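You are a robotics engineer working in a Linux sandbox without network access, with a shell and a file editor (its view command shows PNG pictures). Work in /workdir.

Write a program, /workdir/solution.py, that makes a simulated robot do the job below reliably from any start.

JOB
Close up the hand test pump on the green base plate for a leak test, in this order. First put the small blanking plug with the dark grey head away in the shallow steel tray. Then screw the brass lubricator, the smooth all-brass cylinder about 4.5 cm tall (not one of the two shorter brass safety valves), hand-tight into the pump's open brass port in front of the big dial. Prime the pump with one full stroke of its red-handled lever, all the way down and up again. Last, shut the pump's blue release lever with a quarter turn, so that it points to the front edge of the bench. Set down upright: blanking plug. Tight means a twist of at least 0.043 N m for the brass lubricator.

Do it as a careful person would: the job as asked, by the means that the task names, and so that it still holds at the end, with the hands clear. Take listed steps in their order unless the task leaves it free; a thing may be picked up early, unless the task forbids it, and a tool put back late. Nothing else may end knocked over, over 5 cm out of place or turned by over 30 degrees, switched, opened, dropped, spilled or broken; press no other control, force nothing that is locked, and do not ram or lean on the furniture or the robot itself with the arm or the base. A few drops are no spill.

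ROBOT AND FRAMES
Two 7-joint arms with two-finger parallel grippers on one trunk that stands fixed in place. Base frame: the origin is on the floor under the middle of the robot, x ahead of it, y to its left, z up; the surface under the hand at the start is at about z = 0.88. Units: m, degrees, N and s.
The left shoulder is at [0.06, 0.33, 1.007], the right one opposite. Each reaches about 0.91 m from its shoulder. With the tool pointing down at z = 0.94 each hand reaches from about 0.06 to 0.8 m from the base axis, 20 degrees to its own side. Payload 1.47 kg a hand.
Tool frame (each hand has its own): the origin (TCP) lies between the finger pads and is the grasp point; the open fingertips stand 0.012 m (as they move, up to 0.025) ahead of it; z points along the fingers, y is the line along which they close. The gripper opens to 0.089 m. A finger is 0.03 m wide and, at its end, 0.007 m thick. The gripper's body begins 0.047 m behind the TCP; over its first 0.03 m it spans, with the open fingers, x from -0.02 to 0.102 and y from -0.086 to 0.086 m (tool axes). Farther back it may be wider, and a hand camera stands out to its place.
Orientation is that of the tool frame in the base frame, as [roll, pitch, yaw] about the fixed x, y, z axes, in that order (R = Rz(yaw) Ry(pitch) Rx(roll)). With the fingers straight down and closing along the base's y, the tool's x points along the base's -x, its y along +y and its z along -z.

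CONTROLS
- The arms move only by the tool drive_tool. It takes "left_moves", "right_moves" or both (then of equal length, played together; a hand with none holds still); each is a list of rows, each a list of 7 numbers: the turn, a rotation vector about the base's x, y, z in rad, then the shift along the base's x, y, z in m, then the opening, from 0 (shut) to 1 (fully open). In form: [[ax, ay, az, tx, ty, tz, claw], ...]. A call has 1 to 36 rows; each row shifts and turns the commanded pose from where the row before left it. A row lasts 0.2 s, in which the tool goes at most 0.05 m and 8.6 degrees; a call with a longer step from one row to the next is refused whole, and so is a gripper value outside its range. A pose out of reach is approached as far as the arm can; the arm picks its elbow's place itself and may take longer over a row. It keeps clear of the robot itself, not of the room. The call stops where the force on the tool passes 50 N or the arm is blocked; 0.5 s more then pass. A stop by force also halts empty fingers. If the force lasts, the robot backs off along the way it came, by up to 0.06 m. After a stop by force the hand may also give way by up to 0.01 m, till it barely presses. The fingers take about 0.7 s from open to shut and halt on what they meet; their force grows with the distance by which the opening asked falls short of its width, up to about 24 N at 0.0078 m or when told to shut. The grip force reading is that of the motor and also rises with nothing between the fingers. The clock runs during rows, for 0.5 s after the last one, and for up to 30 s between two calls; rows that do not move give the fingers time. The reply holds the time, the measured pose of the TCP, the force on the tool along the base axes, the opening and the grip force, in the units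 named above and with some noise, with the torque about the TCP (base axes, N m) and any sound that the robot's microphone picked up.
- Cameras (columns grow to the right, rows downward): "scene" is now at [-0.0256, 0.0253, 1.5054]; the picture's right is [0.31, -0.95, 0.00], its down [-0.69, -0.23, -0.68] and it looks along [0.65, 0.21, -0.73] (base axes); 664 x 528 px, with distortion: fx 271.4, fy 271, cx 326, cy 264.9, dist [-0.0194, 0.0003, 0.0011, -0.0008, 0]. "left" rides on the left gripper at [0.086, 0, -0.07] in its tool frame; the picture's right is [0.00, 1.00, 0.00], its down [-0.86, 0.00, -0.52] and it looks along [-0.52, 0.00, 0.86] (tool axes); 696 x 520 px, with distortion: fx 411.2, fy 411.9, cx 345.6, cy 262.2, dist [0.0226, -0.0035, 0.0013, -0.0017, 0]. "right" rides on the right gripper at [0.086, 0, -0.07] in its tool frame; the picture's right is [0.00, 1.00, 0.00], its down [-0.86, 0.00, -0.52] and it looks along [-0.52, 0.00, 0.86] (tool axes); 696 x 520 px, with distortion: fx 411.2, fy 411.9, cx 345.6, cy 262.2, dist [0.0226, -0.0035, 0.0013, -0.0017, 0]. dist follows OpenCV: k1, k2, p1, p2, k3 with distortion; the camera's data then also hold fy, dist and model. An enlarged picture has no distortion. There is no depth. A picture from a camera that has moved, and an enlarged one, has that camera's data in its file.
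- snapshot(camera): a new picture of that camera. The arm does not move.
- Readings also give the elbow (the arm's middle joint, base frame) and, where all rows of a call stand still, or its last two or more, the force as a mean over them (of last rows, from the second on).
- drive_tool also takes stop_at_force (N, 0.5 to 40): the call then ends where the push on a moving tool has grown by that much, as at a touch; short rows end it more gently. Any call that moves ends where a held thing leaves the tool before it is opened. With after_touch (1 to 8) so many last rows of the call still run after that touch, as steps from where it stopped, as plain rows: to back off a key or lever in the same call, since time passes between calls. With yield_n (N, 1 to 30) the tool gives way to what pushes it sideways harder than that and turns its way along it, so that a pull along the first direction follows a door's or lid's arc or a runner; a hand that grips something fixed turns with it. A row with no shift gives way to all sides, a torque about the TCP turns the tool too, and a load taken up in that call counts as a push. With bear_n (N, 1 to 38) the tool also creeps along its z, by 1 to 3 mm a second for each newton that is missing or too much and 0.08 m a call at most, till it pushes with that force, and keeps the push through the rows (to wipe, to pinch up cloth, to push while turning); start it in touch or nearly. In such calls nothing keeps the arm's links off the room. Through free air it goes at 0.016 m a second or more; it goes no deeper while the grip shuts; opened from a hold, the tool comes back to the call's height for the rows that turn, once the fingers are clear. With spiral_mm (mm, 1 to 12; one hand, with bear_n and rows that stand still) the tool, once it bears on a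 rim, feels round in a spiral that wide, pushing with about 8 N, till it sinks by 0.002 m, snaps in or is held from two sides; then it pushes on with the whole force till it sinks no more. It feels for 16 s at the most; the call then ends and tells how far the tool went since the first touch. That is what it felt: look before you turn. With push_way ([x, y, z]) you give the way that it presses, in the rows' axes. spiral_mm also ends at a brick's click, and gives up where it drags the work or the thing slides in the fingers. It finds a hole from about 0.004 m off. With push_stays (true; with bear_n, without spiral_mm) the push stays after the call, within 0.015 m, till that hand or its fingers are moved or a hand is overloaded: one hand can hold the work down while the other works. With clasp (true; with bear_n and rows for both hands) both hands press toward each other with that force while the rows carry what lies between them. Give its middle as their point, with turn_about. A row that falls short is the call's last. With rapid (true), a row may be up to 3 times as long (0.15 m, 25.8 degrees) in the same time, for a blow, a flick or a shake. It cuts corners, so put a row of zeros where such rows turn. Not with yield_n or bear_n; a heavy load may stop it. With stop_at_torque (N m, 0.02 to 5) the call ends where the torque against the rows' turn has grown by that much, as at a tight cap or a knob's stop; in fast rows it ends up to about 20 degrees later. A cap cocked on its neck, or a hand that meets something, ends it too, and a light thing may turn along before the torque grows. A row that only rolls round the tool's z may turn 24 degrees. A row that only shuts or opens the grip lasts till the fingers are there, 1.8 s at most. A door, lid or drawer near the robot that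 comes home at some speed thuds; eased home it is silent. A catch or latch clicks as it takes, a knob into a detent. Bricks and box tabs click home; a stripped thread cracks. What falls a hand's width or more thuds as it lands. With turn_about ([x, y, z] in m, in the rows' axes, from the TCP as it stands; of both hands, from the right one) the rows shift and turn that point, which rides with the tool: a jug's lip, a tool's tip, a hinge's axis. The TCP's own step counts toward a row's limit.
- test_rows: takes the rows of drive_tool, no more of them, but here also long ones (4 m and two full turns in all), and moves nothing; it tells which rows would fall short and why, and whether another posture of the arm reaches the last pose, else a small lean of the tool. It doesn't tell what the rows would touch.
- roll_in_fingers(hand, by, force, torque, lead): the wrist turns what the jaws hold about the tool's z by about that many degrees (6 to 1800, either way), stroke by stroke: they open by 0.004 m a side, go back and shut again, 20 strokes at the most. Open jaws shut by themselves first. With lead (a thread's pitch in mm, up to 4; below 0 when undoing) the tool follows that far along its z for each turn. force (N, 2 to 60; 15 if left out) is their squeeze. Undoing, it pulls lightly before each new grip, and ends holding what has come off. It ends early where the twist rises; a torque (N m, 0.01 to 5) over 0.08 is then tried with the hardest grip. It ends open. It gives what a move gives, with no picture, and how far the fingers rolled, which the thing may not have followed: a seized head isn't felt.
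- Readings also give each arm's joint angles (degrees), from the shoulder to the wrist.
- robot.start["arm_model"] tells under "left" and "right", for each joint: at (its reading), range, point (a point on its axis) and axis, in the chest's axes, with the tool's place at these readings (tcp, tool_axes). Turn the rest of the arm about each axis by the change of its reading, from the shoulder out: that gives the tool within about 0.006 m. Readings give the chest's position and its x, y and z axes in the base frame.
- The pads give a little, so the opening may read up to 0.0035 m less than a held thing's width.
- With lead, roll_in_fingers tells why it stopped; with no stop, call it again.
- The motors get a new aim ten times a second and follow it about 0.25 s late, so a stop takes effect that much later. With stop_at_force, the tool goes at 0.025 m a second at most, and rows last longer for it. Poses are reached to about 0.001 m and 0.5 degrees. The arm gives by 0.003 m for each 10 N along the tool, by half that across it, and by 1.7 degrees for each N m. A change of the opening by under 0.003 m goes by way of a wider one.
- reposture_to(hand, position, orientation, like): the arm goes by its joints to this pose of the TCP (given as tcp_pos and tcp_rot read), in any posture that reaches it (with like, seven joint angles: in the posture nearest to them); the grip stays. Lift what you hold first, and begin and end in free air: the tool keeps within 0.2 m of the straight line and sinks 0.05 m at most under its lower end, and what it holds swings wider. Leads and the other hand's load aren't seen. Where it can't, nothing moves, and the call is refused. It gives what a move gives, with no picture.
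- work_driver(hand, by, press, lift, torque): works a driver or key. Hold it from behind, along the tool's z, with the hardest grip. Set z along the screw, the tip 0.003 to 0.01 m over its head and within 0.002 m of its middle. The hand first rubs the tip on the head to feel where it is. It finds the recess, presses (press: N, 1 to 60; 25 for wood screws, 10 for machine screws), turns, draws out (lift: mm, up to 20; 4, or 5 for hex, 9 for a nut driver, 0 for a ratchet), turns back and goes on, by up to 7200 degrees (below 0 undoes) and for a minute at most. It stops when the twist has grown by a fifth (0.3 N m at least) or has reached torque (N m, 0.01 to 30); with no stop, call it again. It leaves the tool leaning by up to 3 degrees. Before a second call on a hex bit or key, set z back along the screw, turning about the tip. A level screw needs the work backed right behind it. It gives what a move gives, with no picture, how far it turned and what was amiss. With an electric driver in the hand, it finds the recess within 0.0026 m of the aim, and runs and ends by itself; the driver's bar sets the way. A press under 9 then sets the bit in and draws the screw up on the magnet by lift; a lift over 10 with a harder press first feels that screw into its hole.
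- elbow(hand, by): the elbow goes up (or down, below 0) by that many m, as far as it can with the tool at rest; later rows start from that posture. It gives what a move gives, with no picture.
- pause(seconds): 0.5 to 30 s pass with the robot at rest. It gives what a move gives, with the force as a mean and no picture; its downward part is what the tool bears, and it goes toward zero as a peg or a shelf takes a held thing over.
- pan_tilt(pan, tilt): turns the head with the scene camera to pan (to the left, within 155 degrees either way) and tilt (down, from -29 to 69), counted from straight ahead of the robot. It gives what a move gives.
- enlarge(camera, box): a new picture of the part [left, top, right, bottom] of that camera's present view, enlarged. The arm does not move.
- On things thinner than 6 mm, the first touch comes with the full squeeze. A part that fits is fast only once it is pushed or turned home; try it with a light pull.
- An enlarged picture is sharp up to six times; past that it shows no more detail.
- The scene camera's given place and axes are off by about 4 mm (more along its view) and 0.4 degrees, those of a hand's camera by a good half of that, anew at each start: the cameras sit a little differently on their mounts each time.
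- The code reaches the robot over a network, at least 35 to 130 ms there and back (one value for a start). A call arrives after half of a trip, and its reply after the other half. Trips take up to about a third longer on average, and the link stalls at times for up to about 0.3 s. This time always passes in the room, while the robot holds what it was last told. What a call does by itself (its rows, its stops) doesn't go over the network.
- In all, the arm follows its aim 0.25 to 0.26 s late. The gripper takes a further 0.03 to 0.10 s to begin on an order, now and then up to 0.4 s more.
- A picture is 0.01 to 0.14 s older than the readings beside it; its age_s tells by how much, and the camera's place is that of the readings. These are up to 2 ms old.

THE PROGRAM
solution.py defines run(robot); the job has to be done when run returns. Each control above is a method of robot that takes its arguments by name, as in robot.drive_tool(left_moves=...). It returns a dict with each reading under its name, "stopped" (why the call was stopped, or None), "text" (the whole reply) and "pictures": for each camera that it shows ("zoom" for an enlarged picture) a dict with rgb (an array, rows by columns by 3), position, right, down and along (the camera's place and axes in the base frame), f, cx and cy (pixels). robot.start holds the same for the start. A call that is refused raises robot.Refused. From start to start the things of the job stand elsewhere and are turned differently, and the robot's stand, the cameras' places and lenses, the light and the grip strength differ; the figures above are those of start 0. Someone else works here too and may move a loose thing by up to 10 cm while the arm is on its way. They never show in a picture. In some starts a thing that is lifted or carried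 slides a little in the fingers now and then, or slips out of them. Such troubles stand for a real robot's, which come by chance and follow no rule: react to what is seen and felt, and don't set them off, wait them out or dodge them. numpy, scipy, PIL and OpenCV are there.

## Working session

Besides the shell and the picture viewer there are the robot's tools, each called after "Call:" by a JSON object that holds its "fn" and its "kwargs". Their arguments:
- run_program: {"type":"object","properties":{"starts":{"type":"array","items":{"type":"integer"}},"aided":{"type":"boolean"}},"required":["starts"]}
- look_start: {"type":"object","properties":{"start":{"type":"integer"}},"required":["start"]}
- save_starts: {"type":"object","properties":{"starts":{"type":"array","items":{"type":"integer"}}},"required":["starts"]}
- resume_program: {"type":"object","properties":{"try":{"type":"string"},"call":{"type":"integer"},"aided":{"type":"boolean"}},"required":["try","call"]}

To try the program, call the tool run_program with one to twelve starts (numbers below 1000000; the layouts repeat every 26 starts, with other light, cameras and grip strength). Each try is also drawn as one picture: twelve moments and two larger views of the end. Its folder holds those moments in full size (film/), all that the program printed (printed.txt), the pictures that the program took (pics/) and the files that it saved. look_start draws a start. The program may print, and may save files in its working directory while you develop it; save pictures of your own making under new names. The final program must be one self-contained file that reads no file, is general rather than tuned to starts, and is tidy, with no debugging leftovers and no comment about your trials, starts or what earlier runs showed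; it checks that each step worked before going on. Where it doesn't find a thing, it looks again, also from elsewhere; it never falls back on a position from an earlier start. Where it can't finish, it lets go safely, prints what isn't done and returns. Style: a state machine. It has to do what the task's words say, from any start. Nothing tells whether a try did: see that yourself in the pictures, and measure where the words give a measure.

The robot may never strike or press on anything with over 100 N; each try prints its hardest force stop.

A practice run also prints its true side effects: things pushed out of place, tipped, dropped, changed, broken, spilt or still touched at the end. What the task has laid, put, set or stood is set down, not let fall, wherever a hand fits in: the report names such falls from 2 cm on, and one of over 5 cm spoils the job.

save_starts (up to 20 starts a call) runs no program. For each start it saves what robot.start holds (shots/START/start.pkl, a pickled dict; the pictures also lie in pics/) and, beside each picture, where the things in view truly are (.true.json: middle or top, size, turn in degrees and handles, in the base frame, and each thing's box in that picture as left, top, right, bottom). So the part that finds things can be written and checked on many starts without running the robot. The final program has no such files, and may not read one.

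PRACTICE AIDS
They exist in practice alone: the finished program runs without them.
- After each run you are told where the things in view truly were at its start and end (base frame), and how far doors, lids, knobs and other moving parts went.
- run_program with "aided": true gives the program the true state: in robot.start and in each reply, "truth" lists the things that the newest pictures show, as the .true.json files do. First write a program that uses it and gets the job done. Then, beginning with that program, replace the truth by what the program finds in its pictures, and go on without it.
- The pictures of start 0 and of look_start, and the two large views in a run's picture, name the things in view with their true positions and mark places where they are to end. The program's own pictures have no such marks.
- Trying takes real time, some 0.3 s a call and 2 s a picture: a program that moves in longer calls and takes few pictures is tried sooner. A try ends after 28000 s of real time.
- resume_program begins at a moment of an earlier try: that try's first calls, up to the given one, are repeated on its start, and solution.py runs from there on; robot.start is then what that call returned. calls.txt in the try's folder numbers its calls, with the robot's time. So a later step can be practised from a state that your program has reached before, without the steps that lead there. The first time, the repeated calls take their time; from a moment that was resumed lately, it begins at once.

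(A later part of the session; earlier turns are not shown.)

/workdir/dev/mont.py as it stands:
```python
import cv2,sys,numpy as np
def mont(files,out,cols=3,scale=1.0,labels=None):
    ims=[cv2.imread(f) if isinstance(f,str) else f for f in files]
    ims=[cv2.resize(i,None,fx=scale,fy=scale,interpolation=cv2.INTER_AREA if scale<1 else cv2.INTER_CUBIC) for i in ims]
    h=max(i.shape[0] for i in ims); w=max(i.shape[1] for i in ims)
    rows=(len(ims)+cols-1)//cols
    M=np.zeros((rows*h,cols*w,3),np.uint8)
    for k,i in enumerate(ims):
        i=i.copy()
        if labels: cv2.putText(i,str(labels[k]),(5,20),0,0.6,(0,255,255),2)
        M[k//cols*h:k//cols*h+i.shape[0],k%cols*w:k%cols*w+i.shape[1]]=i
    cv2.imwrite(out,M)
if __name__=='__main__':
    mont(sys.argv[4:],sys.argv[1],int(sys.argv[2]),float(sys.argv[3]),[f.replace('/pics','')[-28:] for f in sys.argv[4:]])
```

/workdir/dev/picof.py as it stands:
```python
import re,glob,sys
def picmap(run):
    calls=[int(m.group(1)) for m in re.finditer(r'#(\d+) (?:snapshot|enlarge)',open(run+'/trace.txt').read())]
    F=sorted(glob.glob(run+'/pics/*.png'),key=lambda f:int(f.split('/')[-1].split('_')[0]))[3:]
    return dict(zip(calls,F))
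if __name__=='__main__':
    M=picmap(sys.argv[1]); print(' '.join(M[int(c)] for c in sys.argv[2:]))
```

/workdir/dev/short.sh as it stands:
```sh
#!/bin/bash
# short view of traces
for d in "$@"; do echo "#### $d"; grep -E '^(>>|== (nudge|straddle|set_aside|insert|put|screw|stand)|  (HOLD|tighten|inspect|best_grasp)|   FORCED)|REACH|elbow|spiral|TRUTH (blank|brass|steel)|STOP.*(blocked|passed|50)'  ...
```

```bash
cd /workdir; dev/short.sh runs/023_start17 | head -50; grep -n -B3 -A8 'FORCED' runs/023_start17/trace.txt | cut -c1-220
```

```text
#### runs/023_start17
TRUTH plug ([0.372, 0.525, 0.895], 0
TRUTH lub ([0.4, 0.149, 0.902], 0
TRUTH steel parts tray ([0.743, 0.169, 0.891], 0
#16 elbow {'hand': 'left', 'by': 0.2} ([-0.152, 0.1849, 1.1552], [0.1455, 0.4269, 1.0738]
inspect -> Pose([0.372, 0.525, 0.88] t0 h0 s0.79)
best_grasp -> Grasp(St([0.3713, 0.522, 0.9197] y77 p-12.0) w0.022 rank 1.0) way1
== put_in_tray  call 28 t 53
TRUTH plug ([0.115, 0.448, 0.93], 1
FORCED DROP at 30/37 [0.118 0.45  0.954]
TRUTH plug ([0.137, 0.427, 0.751], 90
>> Setback: the plug slipped out of the fingers.
#32 elbow {'hand': 'left', 'by': 0.2} ([-0.196, 0.2657, 1.1446], [0.1634, 0.3946, 1.0685]
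#36 elbow {'hand': 'left', 'by': 0.2} ([-0.1958, 0.2132, 1.1069], [0.1756, 0.3787, 0.9811]
inspect -> None
#39 elbow {'hand': 'left', 'by': 0.2} ([0.2616, 0.2124, 1.1905], [-0.1061, 0.4246, 0.9765]
inspect -> None
inspect -> None
inspect -> None
inspect -> None
inspect -> None
inspect -> None
inspect -> None
inspect -> None
inspect -> None
#70 l n10  p[0.1924, 0.3011, 1.0232] r[-180.0, 12.5, -94.1] g0.0888 F[-0.3, -0.1, 0.3] J[52, -70, -9, 153, -18, 106, -48] el1.15   ["REACH row 7 (row 
>> Setback: the left hand did not get to its place.
#72 elbow {'hand': 'left', 'by': 0.2} ([-0.191, 0.2528, 1.1438], [0.1638, 0.3948, 1.0691]
#75 elbow {'hand': 'left', 'by': 0.2} ([-0.1923, 0.203, 1.1082], [0.1775, 0.377, 0.9807]
inspect -> None
#78 elbow {'hand': 'left', 'by': 0.2} ([0.2302, 0.1652, 1.1894], [-0.106, 0.4277, 0.9765]
inspect -> None
inspect -> None
inspect -> None
inspect -> None
inspect -> None
inspect -> None
inspect -> None
inspect -> None
inspect -> None
#107 l n10  p[0.1827, 0.3083, 1.0115] r[-179.8, 13.6, -89.7] g0.0888 F[-0.2, 0.2, -0.5] J[5, -76, 14, 156, 0, 101, -81] el1.13   ["REACH row 8 (row 8:
>> Setback: the left hand did not get to its place.
#109 elbow {'hand': 'left', 'by': 0.2} ([-0.193, 0.2586, 1.1486], [0.1635, 0.3954, 1.0687]
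#112 elbow {'hand': 'left', 'by': 0.2} ([-0.1977, 0.2281, 1.1135], [0.1764, 0.3783, 0.9817]
inspect -> None
#114 l n6  p[0.1805, 0.3145, 0.9815] r[179.6, 0.0, -138.8] g0.0888 F[-0.3, 0.0, 0.8] J[-6, -82, 7, 163, 7, 99, -143] el1.10   ["REACH row 6 (row 6: th
>> Setback: the left hand did not get to its place.
#116 elbow {'hand': 'left', 'by': 0.2} ([-0.1163, 0.1336, 1.1443], [0.1628, 0.3967, 1.0697]
#119 elbow {'hand': 'left', 'by': 0.2} ([-0.196, 0.2165, 1.106], [0.1757, 0.3808, 0.9808]
inspect -> None
60-== put_in_tray  call 28 t 53
61-      #29 l n30  p[0.1183, 0.4496, 0.9535] r[-180.0, 12.6, 27.8] g0.0213 F[0.0, -0.6, -0.8] J[-40, -67, -10, 162, -12, 96, -15] el1.17   
62-    TRUTH blanking plug ([0.115, 0.448, 0.93], 1, None)
63:   FORCED DROP at 30/37 [0.118 0.45  0.954]
64-      #30 l n9  p[0.1187, 0.45, 0.9539] r[179.9, 12.1, 27.9] g0.0000 F[-0.5, -1.0, 0.2] J[-40, -67, -10, 162, -12, 96, -15] el1.17  thud 
65-    TRUTH blanking plug ([0.137, 0.427, 0.751], 90, None)
66->> Setback: the blanking plug slipped out of the fingers.
67-== find_part  call 30 t 63
68-      #31 l n14  p[0.1634, 0.3947, 1.0685] r[179.8, 0.0, -51.2] g0.0000 F[-0.6, 0.0, -0.5] J[-4, -74, -9, 146, -9, 108, -61] el1.14   
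69-    #32 elbow {'hand': 'left', 'by': 0.2} ([-0.196, 0.2657, 1.1446], [0.1634, 0.3946, 1.0685], None)
70-      #33 l n1  p[0.1634, 0.3947, 1.0685] r[179.8, 0.0, -51.2] g0.0888 F[-0.2, -0.2, -0.5] J[-15, -73, -6, 146, -6, 107, -70] el1.15   
71-    #34 snapshot {'camera': 'left'} 
```

```bash
cd /workdir && dev/short.sh runs/023_start12 runs/023_start13 runs/023_start14 runs/023_start15 runs/023_start16 | grep -v 'steel parts' | cut -c1-130
```

```text
#### runs/023_start12
TRUTH plug ([0.216, 0.389, 0.895], 0
TRUTH lub ([0.4, 0.144, 0.902], 0
#18 elbow {'hand': 'left', 'by': 0.2} ([-0.1938, 0.2919, 1.1594], [0.2187, 0.3815, 0.9796]
inspect -> Pose([0.2164, 0.3895, 0.88] t0 h0 s0.80)
best_grasp -> Grasp(St([0.2164, 0.3895, 0.92] y66 p0.0) w0.022 rank 0.0) way1
#23 elbow {'hand': 'left', 'by': 0.2} ([-0.1922, 0.2814, 1.1562], [0.2161, 0.3899, 0.9693]
== put_in_tray  call 28 t 50
TRUTH plug ([0.267, 0.35, 0.929], 0
FORCED DROP at 9/17 [0.268 0.35  0.953]
TRUTH plug ([0.297, 0.395, 0.891], 90
>> Setback: the plug slipped out of the fingers.
inspect -> Pose([0.287, 0.3838, 0.8903] t88 h47 s0.70)
best_grasp -> Grasp(St([0.308, 0.4066, 0.9125] y227 p-34.2) w0.022 rank 0.0) way1
== put_in_tray  call 42 t 81
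TRUTH plug ([0.311, 0.277, 0.928], 2
HOLD blank slid [1.4, 0.3, 0.1] lean 53.7->47.7 s0.92 tilt 6.2 | truth err [0.6, -2.1, 1.2] tilt 2
TRUTH plug ([0.312, 0.28, 0.927], 8
TRUTH plug ([0.31, 0.279, 0.904], 8
TRUTH plug ([0.311, 0.28, 0.9], 8
TRUTH plug ([0.311, 0.282, 0.899], 0
inspect -> Pose([0.3122, 0.2824, 0.883] t0 h0 s0.77)
>> Done: plug stood in the tray.
inspect -> Pose([0.4004, 0.1445, 0.88] t0 h0 s0.73)
best_grasp -> Grasp(St([0.4004, 0.1445, 0.922] y16 p0.0) w0.024 rank 0.0) way1
== insert  call 66 t 127
TRUTH lub ([0.57, 0.032, 0.941], 0
FORCED DROP at 18/21 [0.57  0.032 0.961]
TRUTH lub ([0.387, 0.002, 0.892], 90
>> Setback: the lubricator slipped out of the fingers.
inspect -> None
inspect -> None
#80 elbow {'hand': 'left', 'by': 0.2} ([-0.0956, 0.415, 1.2435], [0.3072, 0.2769, 0.9872]
inspect -> None
inspect -> Pose([0.3929, -0.0185, 0.8918] t89 h106 s0.62)
best_grasp -> Grasp(St([0.3855, 0.0075, 0.9291] y196 p0.0) w0.000 rank 2.2) way1
== nudge  call 87 t 192
TRUTH lub ([0.389, 0.003, 0.892], 90
TRUTH lub ([0.388, 0.012, 0.897], 107
TRUTH lub ([0.388, 0.01, 0.892], 90
inspect -> Pose([0.3938, -0.0111, 0.8918] t89 h106 s0.63)
best_grasp -> Grasp(St([0.3876, 0.0105, 0.9081] y106 p0.0) w0.024 rank 1.0) way1
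== set_aside  call 102 t 232
TRUTH lub ([0.417, 0.405, 0.929], 90
TRUTH lub ([0.333, 0.515, 0.921], 90
TRUTH lub ([0.335, 0.515, 0.899], 90
TRUTH lub ([0.334, 0.514, 0.892], 90
inspect -> Pose([0.3469, 0.4958, 0.8916] t88 h124 s0.66)
best_grasp -> Grasp(St([0.3273, 0.5245, 0.9125] y304 p-34.4) w0.024 rank 0.0) way1
== insert  call 124 t 288
TRUTH lub ([0.562, 0.293, 0.932], 36
TRUTH lub ([0.595, 0.016, 0.939], 2
HOLD lubri slid [-0.7, -0.4, 2.7] lean 54.1->55.4 s0.83 tilt 1.5 | truth err [0.8, 0.1, -1.2] tilt 2
TRUTH lub ([0.594, 0.016, 0.936], 1
TRUTH lub ([0.594, 0.017, 0.938], 0
TRUTH lub ([0.595, 0.015, 0.925], 0
== straddle  call 134 t 315
== screw (quick) call 137
inspect -> Pose([0.5954, 0.0143, 0.904] t0 h0 s0.74)
>> Done: lubricator screwed in hand-tight.
== stand_down  call 147 t 344
#### runs/023_start13
TRUTH plug ([0.326, 0.244, 0.895], 0
TRUTH lub ([0.488, 0.05, 0.902], 0
inspect -> Pose([0.3261, 0.2443, 0.88] t0 h0 s0.77)
best_grasp -> Grasp(St([0.3261, 0.2443, 0.92] y27 p0.0) w0.022 rank 0.0) way1
== put_in_tray  call 25 t 47
TRUTH plug ([0.492, 0.231, 0.927], 0
FORCED DROP at 15/17 [0.491 0.23  0.951]
TRUTH plug ([0.511, 0.193, 0.895], 90
>> Setback: the plug slipped out of the fingers.
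TRUTH plug ([0.501, 0.222, 0.895], 90
inspect -> Pose([0.495, 0.2363, 0.894] t90 h-61 s0.60)
best_grasp -> Grasp(St([0.5025, 0.2227, 0.911] y-61 p0.0) w0.022 rank 1.0) way1
TRUTH plug ([0.503, 0.223, 0.895], 90
== set_aside  call 43 t 86
TRUTH plug ([0.35, 0.359, 0.921], 90
TRUTH plug ([0.349, 0.359, 0.898], 90
TRUTH plug ([0.351, 0.358, 0.891], 90
inspect -> Pose([0.3429, 0.3721, 0.8915] t91 h-54 s0.62)
best_grasp -> Grasp(St([0.365, 0.3417, 0.9097] y-54 p55.0) w0.022 rank 0.0) way1
== put_in_tray  call 64 t 135
TRUTH plug ([0.503, 0.231, 0.93], 1
HOLD blank slid [0.0, 0.0, 0.0] lean -35.9->-35.9 s0.62 tilt 0.1 | truth err [0.5, 0.7, 0.1] tilt 1
TRUTH plug ([0.504, 0.231, 0.905], 1
TRUTH plug ([0.503, 0.232, 0.9], 1
inspect -> Pose([0.5045, 0.232, 0.883] t0 h0 s0.72)
>> Done: plug stood in the tray.
inspect -> Pose([0.4885, 0.0504, 0.88] t0 h0 s0.64)
best_grasp -> Grasp(St([0.4885, 0.0504, 0.922] y12 p0.0) w0.024 rank 0.0) way1
== insert  call 90 t 185
TRUTH lub ([0.584, 0.019, 0.942], 0
FORCED DROP at 11/13 [0.584 0.019 0.962]
#92 l n9  p[0.5833, 0.0183, 0.9722] r[176.7, -19.1, -172.9] g0.0231 F[-1.0, 1.0, -0.1] J[20, 63, 37, 21, -22, 116, -137] el1.11   
TRUTH lub ([0.576, 0.019, 0.952], 20
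>> Setback: the left hand did not get to its place.
== set_aside  call 92 t 189
TRUTH lub ([0.324, 0.1, 0.932], 1
HOLD lubri slid [-0.5, -0.2, 1.8] lean 0.1->-0.2 s0.68 tilt 0.6 | truth err [0.3, 0.4, -0.8] tilt 1
TRUTH lub ([0.324, 0.1, 0.934], 0
TRUTH lub ([0.323, 0.101, 0.91], 0
TRUTH lub ([0.324, 0.1, 0.903], 0
inspect -> Pose([0.3239, 0.1004, 0.88] t0 h0 s0.64)
best_grasp -> Grasp(St([0.3239, 0.1004, 0.922] y4 p0.0) w0.024 rank 0.0) way1
== insert  call 113 t 235
>> Setback: the lubricator slipped out of the fingers.
inspect -> Pose([0.3236, 0.1011, 0.88] t0 h0 s0.65)
best_grasp -> Grasp(St([0.3236, 0.1011, 0.922] y4 p0.0) w0.024 rank 0.0) way1
== insert  call 126 t 256
TRUTH lub ([0.595, 0.016, 0.943], 0
HOLD lubri slid [0.0, 0.0, 0.0] lean 0.0->0.0 s0.65 tilt 0.2 | truth err [0.6, -0.3, 0.7] tilt 0
TRUTH lub ([0.595, 0.016, 0.937], 0
TRUTH lub ([0.595, 0.014, 0.937], 0
TRUTH lub ([0.595, 0.015, 0.925], 0
== screw (quick) call 134
inspect -> Pose([0.5957, 0.0142, 0.9037] t0 h0 s0.72)
>> Done: lubricator screwed in hand-tight.
== stand_down  call 142 t 284
#### runs/023_start14
TRUTH plug ([0.317, 0.28, 0.895], 0
TRUTH lub ([0.486, 0.05, 0.902], 0
inspect -> Pose([0.3173, 0.2802, 0.88] t0 h0 s0.77)
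best_grasp -> Grasp(St([0.3173, 0.2802, 0.92] y34 p0.0) w0.022 rank 0.0) way1
== put_in_tray  call 27 t 48
TRUTH plug ([0.518, 0.252, 0.928], 0
FORCED DROP at 18/26 [0.518 0.252 0.952]
TRUTH plug ([0.539, 0.237, 0.891], 90
>> Setback: the plug slipped out of the fingers.
inspect -> Pose([0.5274, 0.2294, 0.8896] t86 h34 s0.62)
best_grasp -> Grasp(St([0.5319, 0.2325, 0.9087] y34 p0.0) w0.022 rank 1.5) way1
== set_aside  call 42 t 79
TRUTH plug ([0.404, 0.19, 0.922], 90
TRUTH plug ([0.404, 0.19, 0.898], 90
TRUTH plug ([0.404, 0.189, 0.891], 90
TRUTH plug ([0.405, 0.186, 0.891], 90
inspect -> Pose([0.3913, 0.1804, 0.8904] t88 h24 s0.73)
best_grasp -> Grasp(St([0.4198, 0.1929, 0.9124] y204 p-34.4) w0.022 rank 0.0) way1
== set_aside  call 61 t 116
TRUTH plug ([0.404, 0.196, 0.925], 2
HOLD blank slid [0.0, 0.0, 0.0] lean 53.8->53.8 s0.73 tilt 0.3 | truth err [0.3, -0.0, 0.3] tilt 2
TRUTH plug ([0.405, 0.196, 0.902], 2
TRUTH plug ([0.405, 0.195, 0.896], 2
TRUTH plug ([0.404, 0.195, 0.895], 0
inspect -> Pose([0.4046, 0.1956, 0.88] t0 h0 s0.81)
best_grasp -> Grasp(St([0.4046, 0.1956, 0.92] y24 p0.0) w0.022 rank 0.0) way1
== put_in_tray  call 82 t 162
TRUTH plug ([0.612, 0.243, 0.929], 0
HOLD blank slid [0.0, 0.0, 0.0] lean -0.2->-0.2 s0.81 tilt 0.2 | truth err [0.8, 0.5, -0.2] tilt 0
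TRUTH plug ([0.612, 0.244, 0.906], 0
TRUTH plug ([0.613, 0.244, 0.9], 0
inspect -> Pose([0.6138, 0.2446, 0.883] t0 h0 s0.75)
>> Done: plug stood in the tray.
inspect -> Pose([0.4867, 0.0503, 0.88] t0 h0 s0.74)
best_grasp -> Grasp(St([0.4867, 0.0503, 0.922] y12 p0.0) w0.024 rank 0.0) way1
== insert  call 105 t 201
TRUTH lub ([0.57, 0.022, 0.939], 0
FORCED DROP at 10/13 [0.571 0.021 0.959]
TRUTH lub ([0.551, 0.008, 0.9], 90
>> Setback: the lubricator slipped out of the fingers.
inspect -> Pose([0.5642, 0.0257, 0.8996] t89 h-125 s0.71)
best_grasp -> Grasp(St([0.5432, 0.0129, 0.9162] y145 p0.0) w0.045 rank 1.5) way1
TRUTH lub ([0.549, 0.009, 0.9], 90
== set_aside  call 122 t 242
TRUTH lub ([0.393, 0.147, 0.922], 90
TRUTH lub ([0.393, 0.147, 0.899], 90
TRUTH lub ([0.392, 0.147, 0.892], 90
inspect -> Pose([0.3997, 0.1682, 0.892] t90 h-109 s0.66)
best_grasp -> Grasp(St([0.3883, 0.1351, 0.9121] y71 p-35.0) w0.024 rank 0.0) way1
== insert  call 140 t 283
TRUTH lub ([0.595, 0.015, 0.943], 0
HOLD lubri slid [0.0, 0.0, 0.0] lean 54.9->54.9 s0.66 tilt 0.3 | truth err [0.5, 0.8, -0.4] tilt 0
TRUTH lub ([0.595, 0.015, 0.937], 0
TRUTH lub ([0.595, 0.015, 0.93], 0
#145 l n3 {'bear_n': 5, 'spiral_mm': 4, 'push_way': [0, 0, -1]} p[0.5969, 0.036, 0.9371] r[179.7, -55.3, -94.4] g0.0231 F[0.3, -0.
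TRUTH lub ([0.595, 0.015, 0.925], 0
== straddle  call 147 t 301
== screw (quick) call 150
inspect -> Pose([0.5954, 0.0139, 0.9039] t0 h0 s0.72)
>> Done: lubricator screwed in hand-tight.
== stand_down  call 158 t 320
#### runs/023_start15
TRUTH plug ([0.269, 0.33, 0.895], 0
TRUTH lub ([0.396, 0.0, 0.902], 0
inspect -> Pose([0.2692, 0.3301, 0.88] t0 h0 s0.77)
best_grasp -> Grasp(St([0.2692, 0.3301, 0.92] y45 p0.0) w0.022 rank 0.0) way1
== put_in_tray  call 26 t 48
TRUTH plug ([0.506, 0.223, 0.929], 0
FORCED DROP at 23/29 [0.505 0.223 0.954]
TRUTH plug ([0.436, 0.257, 0.895], 180
>> Setback: the plug slipped out of the fingers.
TRUTH plug ([0.487, 0.241, 0.895], 180
inspect -> Pose([0.4787, 0.2386, 0.911] t180 h-180 s0.46)
best_grasp -> Grasp(St([0.4613, 0.2476, 0.9098] y153 p55.0) w0.022 rank 0.0) way1
TRUTH plug ([0.495, 0.238, 0.895], 180
>> Setback: the plug was not where the fingers expected it.
inspect -> Pose([0.4945, 0.2382, 0.911] t180 h-180 s0.77)
best_grasp -> Grasp(St([0.4945, 0.2382, 0.916] y103 p0.0) w0.022 rank 1.0) way1
== set_aside  call 51 t 100
TRUTH plug ([0.315, 0.17, 0.926], 180
TRUTH plug ([0.315, 0.17, 0.902], 180
TRUTH plug ([0.315, 0.17, 0.896], 180
inspect -> Pose([0.3145, 0.1699, 0.911] t180 h-180 s0.76)
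best_grasp -> Grasp(St([0.2988, 0.1598, 0.9136] y33 p-35.0) w0.022 rank 0.0) way1
== set_aside  call 69 t 133
TRUTH plug ([0.301, 0.16, 0.921], 90
TRUTH plug ([0.3, 0.159, 0.898], 90
TRUTH plug ([0.301, 0.159, 0.891], 90
TRUTH plug ([0.305, 0.155, 0.891], 90
inspect -> Pose([0.3129, 0.1687, 0.8911] t90 h-121 s0.68)
best_grasp -> Grasp(St([0.2969, 0.1418, 0.9122] y59 p-35.0) w0.022 rank 0.0) way1
== set_aside  call 86 t 170
TRUTH plug ([0.295, 0.14, 0.925], 0
HOLD blank slid [0.6, -0.2, 0.9] lean 54.9->45.9 s0.90 tilt 8.9 | truth err [0.3, -2.3, 0.8] tilt 0
TRUTH plug ([0.296, 0.143, 0.926], 9
TRUTH plug ([0.295, 0.142, 0.903], 9
TRUTH plug ([0.296, 0.143, 0.896], 9
TRUTH plug ([0.296, 0.146, 0.895], 0
inspect -> Pose([0.2963, 0.146, 0.88] t0 h0 s0.83)
best_grasp -> Grasp(St([0.2963, 0.146, 0.92] y7 p0.0) w0.022 rank 0.0) way1
== put_in_tray  call 105 t 206
TRUTH plug ([0.559, 0.18, 0.929], 0
HOLD blank slid [0.0, 0.0, 0.0] lean -0.1->-0.1 s0.83 tilt 0.2 | truth err [-0.3, 0.8, -0.2] tilt 0
TRUTH plug ([0.558, 0.178, 0.905], 0
TRUTH plug ([0.559, 0.178, 0.9], 0
inspect -> Pose([0.5599, 0.1779, 0.883] t0 h0 s0.83)
>> Done: plug stood in the tray.
inspect -> Pose([0.3974, 0.0, 0.88] t0 h0 s0.62)
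best_grasp -> Grasp(St([0.3974, 0.0, 0.922] y1 p0.0) w0.024 rank 0.0) way1
== insert  call 129 t 248
TRUTH lub ([0.493, -0.028, 0.938], 0
FORCED DROP at 11/16 [ 0.494 -0.028  0.958]
TRUTH lub ([0.486, -0.058, 0.9], 90
>> Setback: the lubricator slipped out of the fingers.
inspect -> Pose([0.487, -0.0366, 0.8996] t88 h-93 s0.74)
best_grasp -> Grasp(St([0.4864, -0.0491, 0.9162] y-93 p0.0) w0.024 rank 1.5) way1
== set_aside  call 144 t 287
TRUTH lub ([0.294, 0.115, 0.923], 90
TRUTH lub ([0.295, 0.116, 0.899], 90
TRUTH lub ([0.294, 0.116, 0.892], 90
#152 elbow {'hand': 'left', 'by': 0.2} ([0.2605, 0.2992, 1.224], [0.5158, -0.0332, 1.0455]
#154 l n11  p[0.5081, -0.0263, 1.1043] r[-179.7, -0.1, -175.8] g0.0393 F[-0.6, -0.4, 1.0] J[175, -49, -90, 62, -52, 108, -112] el1
#156 elbow {'hand': 'left', 'by': 0.2} ([0.019, 0.4433, 1.2794], [0.2881, 0.1159, 0.9771]
inspect -> Pose([0.2988, 0.1377, 0.8918] t89 h-102 s0.70)
best_grasp -> Grasp(St([0.2912, 0.1037, 0.9123] y78 p-34.7) w0.024 rank 0.0) way1
== set_aside  call 166 t 339
TRUTH lub ([0.296, 0.116, 0.932], 1
HOLD lubri slid [0.0, 0.0, 0.0] lean 54.6->54.6 s0.70 tilt 0.4 | truth err [-0.1, 0.3, 0.7] tilt 1
TRUTH lub ([0.296, 0.115, 0.908], 1
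TRUTH lub ([0.295, 0.115, 0.903], 1
inspect -> Pose([0.2956, 0.1151, 0.88] t0 h0 s0.69)
best_grasp -> Grasp(St([0.2956, 0.1151, 0.922] y3 p0.0) w0.024 rank 0.0) way1
== insert  call 184 t 376
TRUTH lub ([0.545, -0.034, 0.942], 0
HOLD lubri slid [0.0, 0.0, 0.0] lean 0.1->0.1 s0.69 tilt 0.4 | truth err [0.3, -0.7, -0.2] tilt 0
TRUTH lub ([0.544, -0.034, 0.936], 0
TRUTH lub ([0.545, -0.033, 0.93], 0
#190 l n3 {'bear_n': 5, 'spiral_mm': 4, 'push_way': [0, 0, -1]} p[0.5447, -0.0352, 0.945] r[-179.8, 0.3, -175.7] g0.0240 F[-0.5, -
TRUTH lub ([0.545, -0.035, 0.925], 0
== screw (quick) call 191
inspect -> Pose([0.5453, -0.037, 0.9051] t0 h0 s0.73)
>> Done: lubricator screwed in hand-tight.
== stand_down  call 199 t 405
#### runs/023_start16
TRUTH plug ([0.352, 0.542, 0.895], 0
TRUTH lub ([0.35, 0.185, 0.902], 0
inspect -> Pose([0.3522, 0.5424, 0.88] t0 h0 s0.78)
best_grasp -> Grasp(St([0.3522, 0.5424, 0.92] y81 p0.0) w0.022 rank 0.0) way1
== put_in_tray  call 26 t 50
TRUTH plug ([0.589, 0.266, 0.928], 0
FORCED DROP at 36/44 [0.59  0.266 0.953]
TRUTH plug ([0.617, 0.306, 0.891], 90
>> Setback: the plug slipped out of the fingers.
inspect -> Pose([0.6115, 0.2927, 0.8902] t88 h64 s0.69)
best_grasp -> Grasp(St([0.6182, 0.3067, 0.9088] y64 p0.0) w0.022 rank 1.0) way1
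== set_aside  call 41 t 83
TRUTH plug ([0.349, 0.335, 0.921], 90
TRUTH plug ([0.349, 0.335, 0.897], 90
TRUTH plug ([0.35, 0.335, 0.891], 90
inspect -> Pose([0.351, 0.3194, 0.8903] t88 h92 s0.67)
best_grasp -> Grasp(St([0.3501, 0.3504, 0.9125] y272 p-34.2) w0.022 rank 0.0) way1
== put_in_tray  call 60 t 125
TRUTH plug ([0.607, 0.169, 0.93], 3
HOLD blank slid [2.4, 1.0, -0.2] lean 53.7->55.0 s0.84 tilt 1.4 | truth err [1.1, -0.5, 2.0] tilt 3
== set_aside  call 63 t 132
TRUTH plug ([0.4, 0.347, 0.93], 1
TRUTH plug ([0.35, 0.334, 0.924], 1
HOLD blank slid [0.0, 0.0, 0.0] lean 55.0->55.0 s0.84 tilt 0.3 | truth err [0.8, 1.0, 2.2] tilt 1
TRUTH plug ([0.35, 0.335, 0.901], 1
TRUTH plug ([0.35, 0.334, 0.896], 1
inspect -> Pose([0.3504, 0.3341, 0.88] t0 h0 s0.80)
best_grasp -> Grasp(St([0.3504, 0.3341, 0.92] y46 p0.0) w0.022 rank 0.0) way1
== put_in_tray  call 84 t 186
TRUTH plug ([0.607, 0.173, 0.929], 0
HOLD blank slid [0.0, 0.0, 0.0] lean -0.1->-0.1 s0.80 tilt 0.2 | truth err [0.8, 0.1, 0.5] tilt 0
TRUTH plug ([0.608, 0.173, 0.906], 0
TRUTH plug ([0.608, 0.172, 0.9], 0
inspect -> Pose([0.6092, 0.172, 0.883] t0 h0 s0.76)
>> Done: plug stood in the tray.
inspect -> Pose([0.3505, 0.1855, 0.88] t0 h0 s0.68)
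best_grasp -> Grasp(St([0.3505, 0.1855, 0.922] y19 p0.0) w0.024 rank 0.0) way1
== insert  call 106 t 226
TRUTH lub ([0.535, 0.025, 0.942], 0
FORCED DROP at 21/23 [0.536 0.025 0.962]
TRUTH lub ([0.528, -0.009, 0.906], 115
>> Setback: the lubricator slipped out of the fingers.
inspect -> None
inspect -> None
inspect -> None
inspect -> None
inspect -> None
inspect -> None
inspect -> None
inspect -> Pose([0.536, 0.0095, 0.9142] t113 h-112 s0.78)
best_grasp -> Grasp(St([0.5277, -0.0122, 0.9242] y-82 p-25.0) w0.034 rank 2.6) way1
>> Setback: the lubricator was not where the fingers expected it.
inspect -> Pose([0.5368, 0.0088, 0.9148] t114 h-113 s0.79)
best_grasp -> Grasp(St([0.5311, -0.005, 0.9232] y67 p40.0) w0.024 rank 2.2) way1
TRUTH lub ([0.529, -0.011, 0.908], 115
== set_aside  call 159 t 394
TRUTH lub ([0.367, 0.324, 0.934], 115
TRUTH lub ([0.352, 0.335, 0.928], 115
TRUTH lub ([0.351, 0.335, 0.905], 115
TRUTH lub ([0.351, 0.334, 0.898], 115
TRUTH lub ([0.348, 0.34, 0.892], 90
inspect -> Pose([0.338, 0.3596, 0.8919] t90 h-63 s0.74)
best_grasp -> Grasp(St([0.3537, 0.3284, 0.9122] y117 p-34.8) w0.024 rank 0.0) way1
== insert  call 179 t 439
TRUTH lub ([0.547, 0.015, 0.942], 0
HOLD lubri slid [0.0, 0.0, 0.0] lean 54.7->54.7 s0.74 tilt 0.3 | truth err [0.3, 0.5, 1.0] tilt 0
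TRUTH lub ([0.546, 0.015, 0.937], 0
TRUTH lub ([0.546, 0.015, 0.93], 1
#186 l n3 {'bear_n': 5, 'spiral_mm': 4, 'push_way': [0, 0, -1]} p[0.5466, 0.0365, 0.9389] r[179.8, -54.7, -94.1] g0.0231 F[0.2, -0
TRUTH lub ([0.545, 0.015, 0.925], 0
== straddle  call 188 t 465
== screw (quick) call 191
inspect -> Pose([0.5448, 0.0144, 0.903] t0 h0 s0.65)
>> Done: lubricator screwed in hand-tight.
== stand_down  call 199 t 481
```

```bash
cd /workdir && sed -n 1,60p runs/023_start17/trace.txt | cut -c1-200 | grep -v '^      #'; ls runs/023_start17/pics | head -30 | grep png; python3 dev/mont.py view/m.png 2 1 $(ls runs/023_start17/pics/*_scene.png | sed -n 2p) $(python3 dev/picof.py runs/023_start17 $(grep -oP '#\K\d+(?= snapshot \{.camera.: .left)' runs/023_start17/trace.txt | sed -n 4p))
```

```text
== survey  call 0 t 0
    TRUTH blanking plug ([0.372, 0.525, 0.895], 0, None)
    TRUTH pump lever ([0.584, -0.08, 1.033], None, -0.0)
    TRUTH release lever ([0.585, -0.181, 0.929], None, 90.0)
    TRUTH brass lubricator ([0.4, 0.149, 0.902], 0, None)
    #3 pan_tilt {'pan': 15, 'tilt': 55} 
    #4 snapshot {'camera': 'scene'} 
  find_pump -> Frame([0.5725, 0.014, 0.908] y1.1 s0.21)
  find_tray -> Frame([0.086, 0.4176, 0.9005] y74.4 s0.51)
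    #5 enlarge {'camera': 'scene', 'box': [49, 170, 328, 391]} 
    #6 enlarge {'camera': 'scene', 'box': [212, 155, 480, 368]} 
  spot -> [Pose([0.3665, 0.5263, 0.88] t0 h0 s0.64), Pose([0.3784, 0.1469, 0.88] t0 h0 s0.36), Pose([0.5905, 0.4262, 0.88] t0 h0 s0.23)]
  spot -> [Pose([0.3925, 0.1508, 0.88] t0 h0 s0.67), Pose([0.3589, 0.5164, 0.88] t0 h0 s0.32), Pose([0.4462, 0.4591, 0.88] t0 h0 s0.19)]
  spot -> [Pose([0.3783, 0.1464, 0.88] t0 h0 s0.40), Pose([0.6246, 0.3687, 0.88] t0 h0 s0.31), Pose([0.5903, 0.4263, 0.88] t0 h0 s0.21)]
  spot -> [Pose([0.3935, 0.1515, 0.88] t0 h0 s0.68), Pose([0.3453, -0.0745, 0.88] t0 h0 s0.33), Pose([0.3873, -0.103, 0.88] t0 h0 s0.32)]
== calibrate  call 6 t 6
  free_spot -> [0.345, 0.37, 0.88]
    #8 snapshot {'camera': 'left'} 
    #10 snapshot {'camera': 'left'} 
    #12 snapshot {'camera': 'left'} 
  fit_mount -> [-0.0001, 0.0004, 0.0036, -0.002, -0.0036, 0.0044]
== locate_port  call 12 t 22
  find_pump -> Frame([0.5725, 0.014, 0.908] y1.1 s0.21)
    TRUTH steel parts tray ([0.743, 0.169, 0.891], 0, None)
    #14 enlarge {'camera': 'left', 'box': [253, 190, 442, 332]} 
  refine -> Pose([0.5951, 0.0153, 0.902] t0 h0 s0.88)
== locate_tray  call 14 t 27
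    #16 elbow {'hand': 'left', 'by': 0.2} ([-0.152, 0.1849, 1.1552], [0.1455, 0.4269, 1.0738], None)
    #17 snapshot {'camera': 'left'} 
  find_tray -> Frame([0.084, 0.4048, 0.9005] y0.7 s0.48)
== find_part  call 17 t 35
    #19 enlarge {'camera': 'left', 'box': [229, 171, 458, 342]} 
  spot -> [Pose([0.3727, 0.5254, 0.88] t0 h0 s0.75), Pose([0.3726, 0.5123, 0.891] t90 h84 s0.28), Pose([0.373, 0.5297, 0.911] t180 h-180 s0.26)]
  refine -> Pose([0.3728, 0.5296, 0.8811] t12 h-99 s0.69)
  with_colours -> Pose([0.3728, 0.5296, 0.8811] t12 h-99 s0.69)
  refine -> Pose([0.3721, 0.5254, 0.8796] t0 h-62 s0.79)
  with_colours -> Pose([0.3721, 0.5254, 0.8796] t0 h-62 s0.79)
  inspect -> Pose([0.372, 0.525, 0.88] t0 h0 s0.79)
== pick  call 19 t 40
  best_grasp -> Grasp(St([0.3713, 0.522, 0.9197] y77 p-12.0) w0.022 rank 1.0) way1
    #27 enlarge {'camera': 'left', 'box': [210, 237, 482, 440]} 
  refine -> Pose([0.3723, 0.5256, 0.8798] t0 h161 s0.73)
  take_hold -> True
== put_in_tray  call 28 t 53
000_left.png
000_right.png
000_scene.png
005_scene.png
006_zoom.png
007_zoom.png
010_left.png
012_left.png
015_left.png
018_zoom.png
022_left.png
025_zoom.png
035_zoom.png
044_left.png
048_zoom.png
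```

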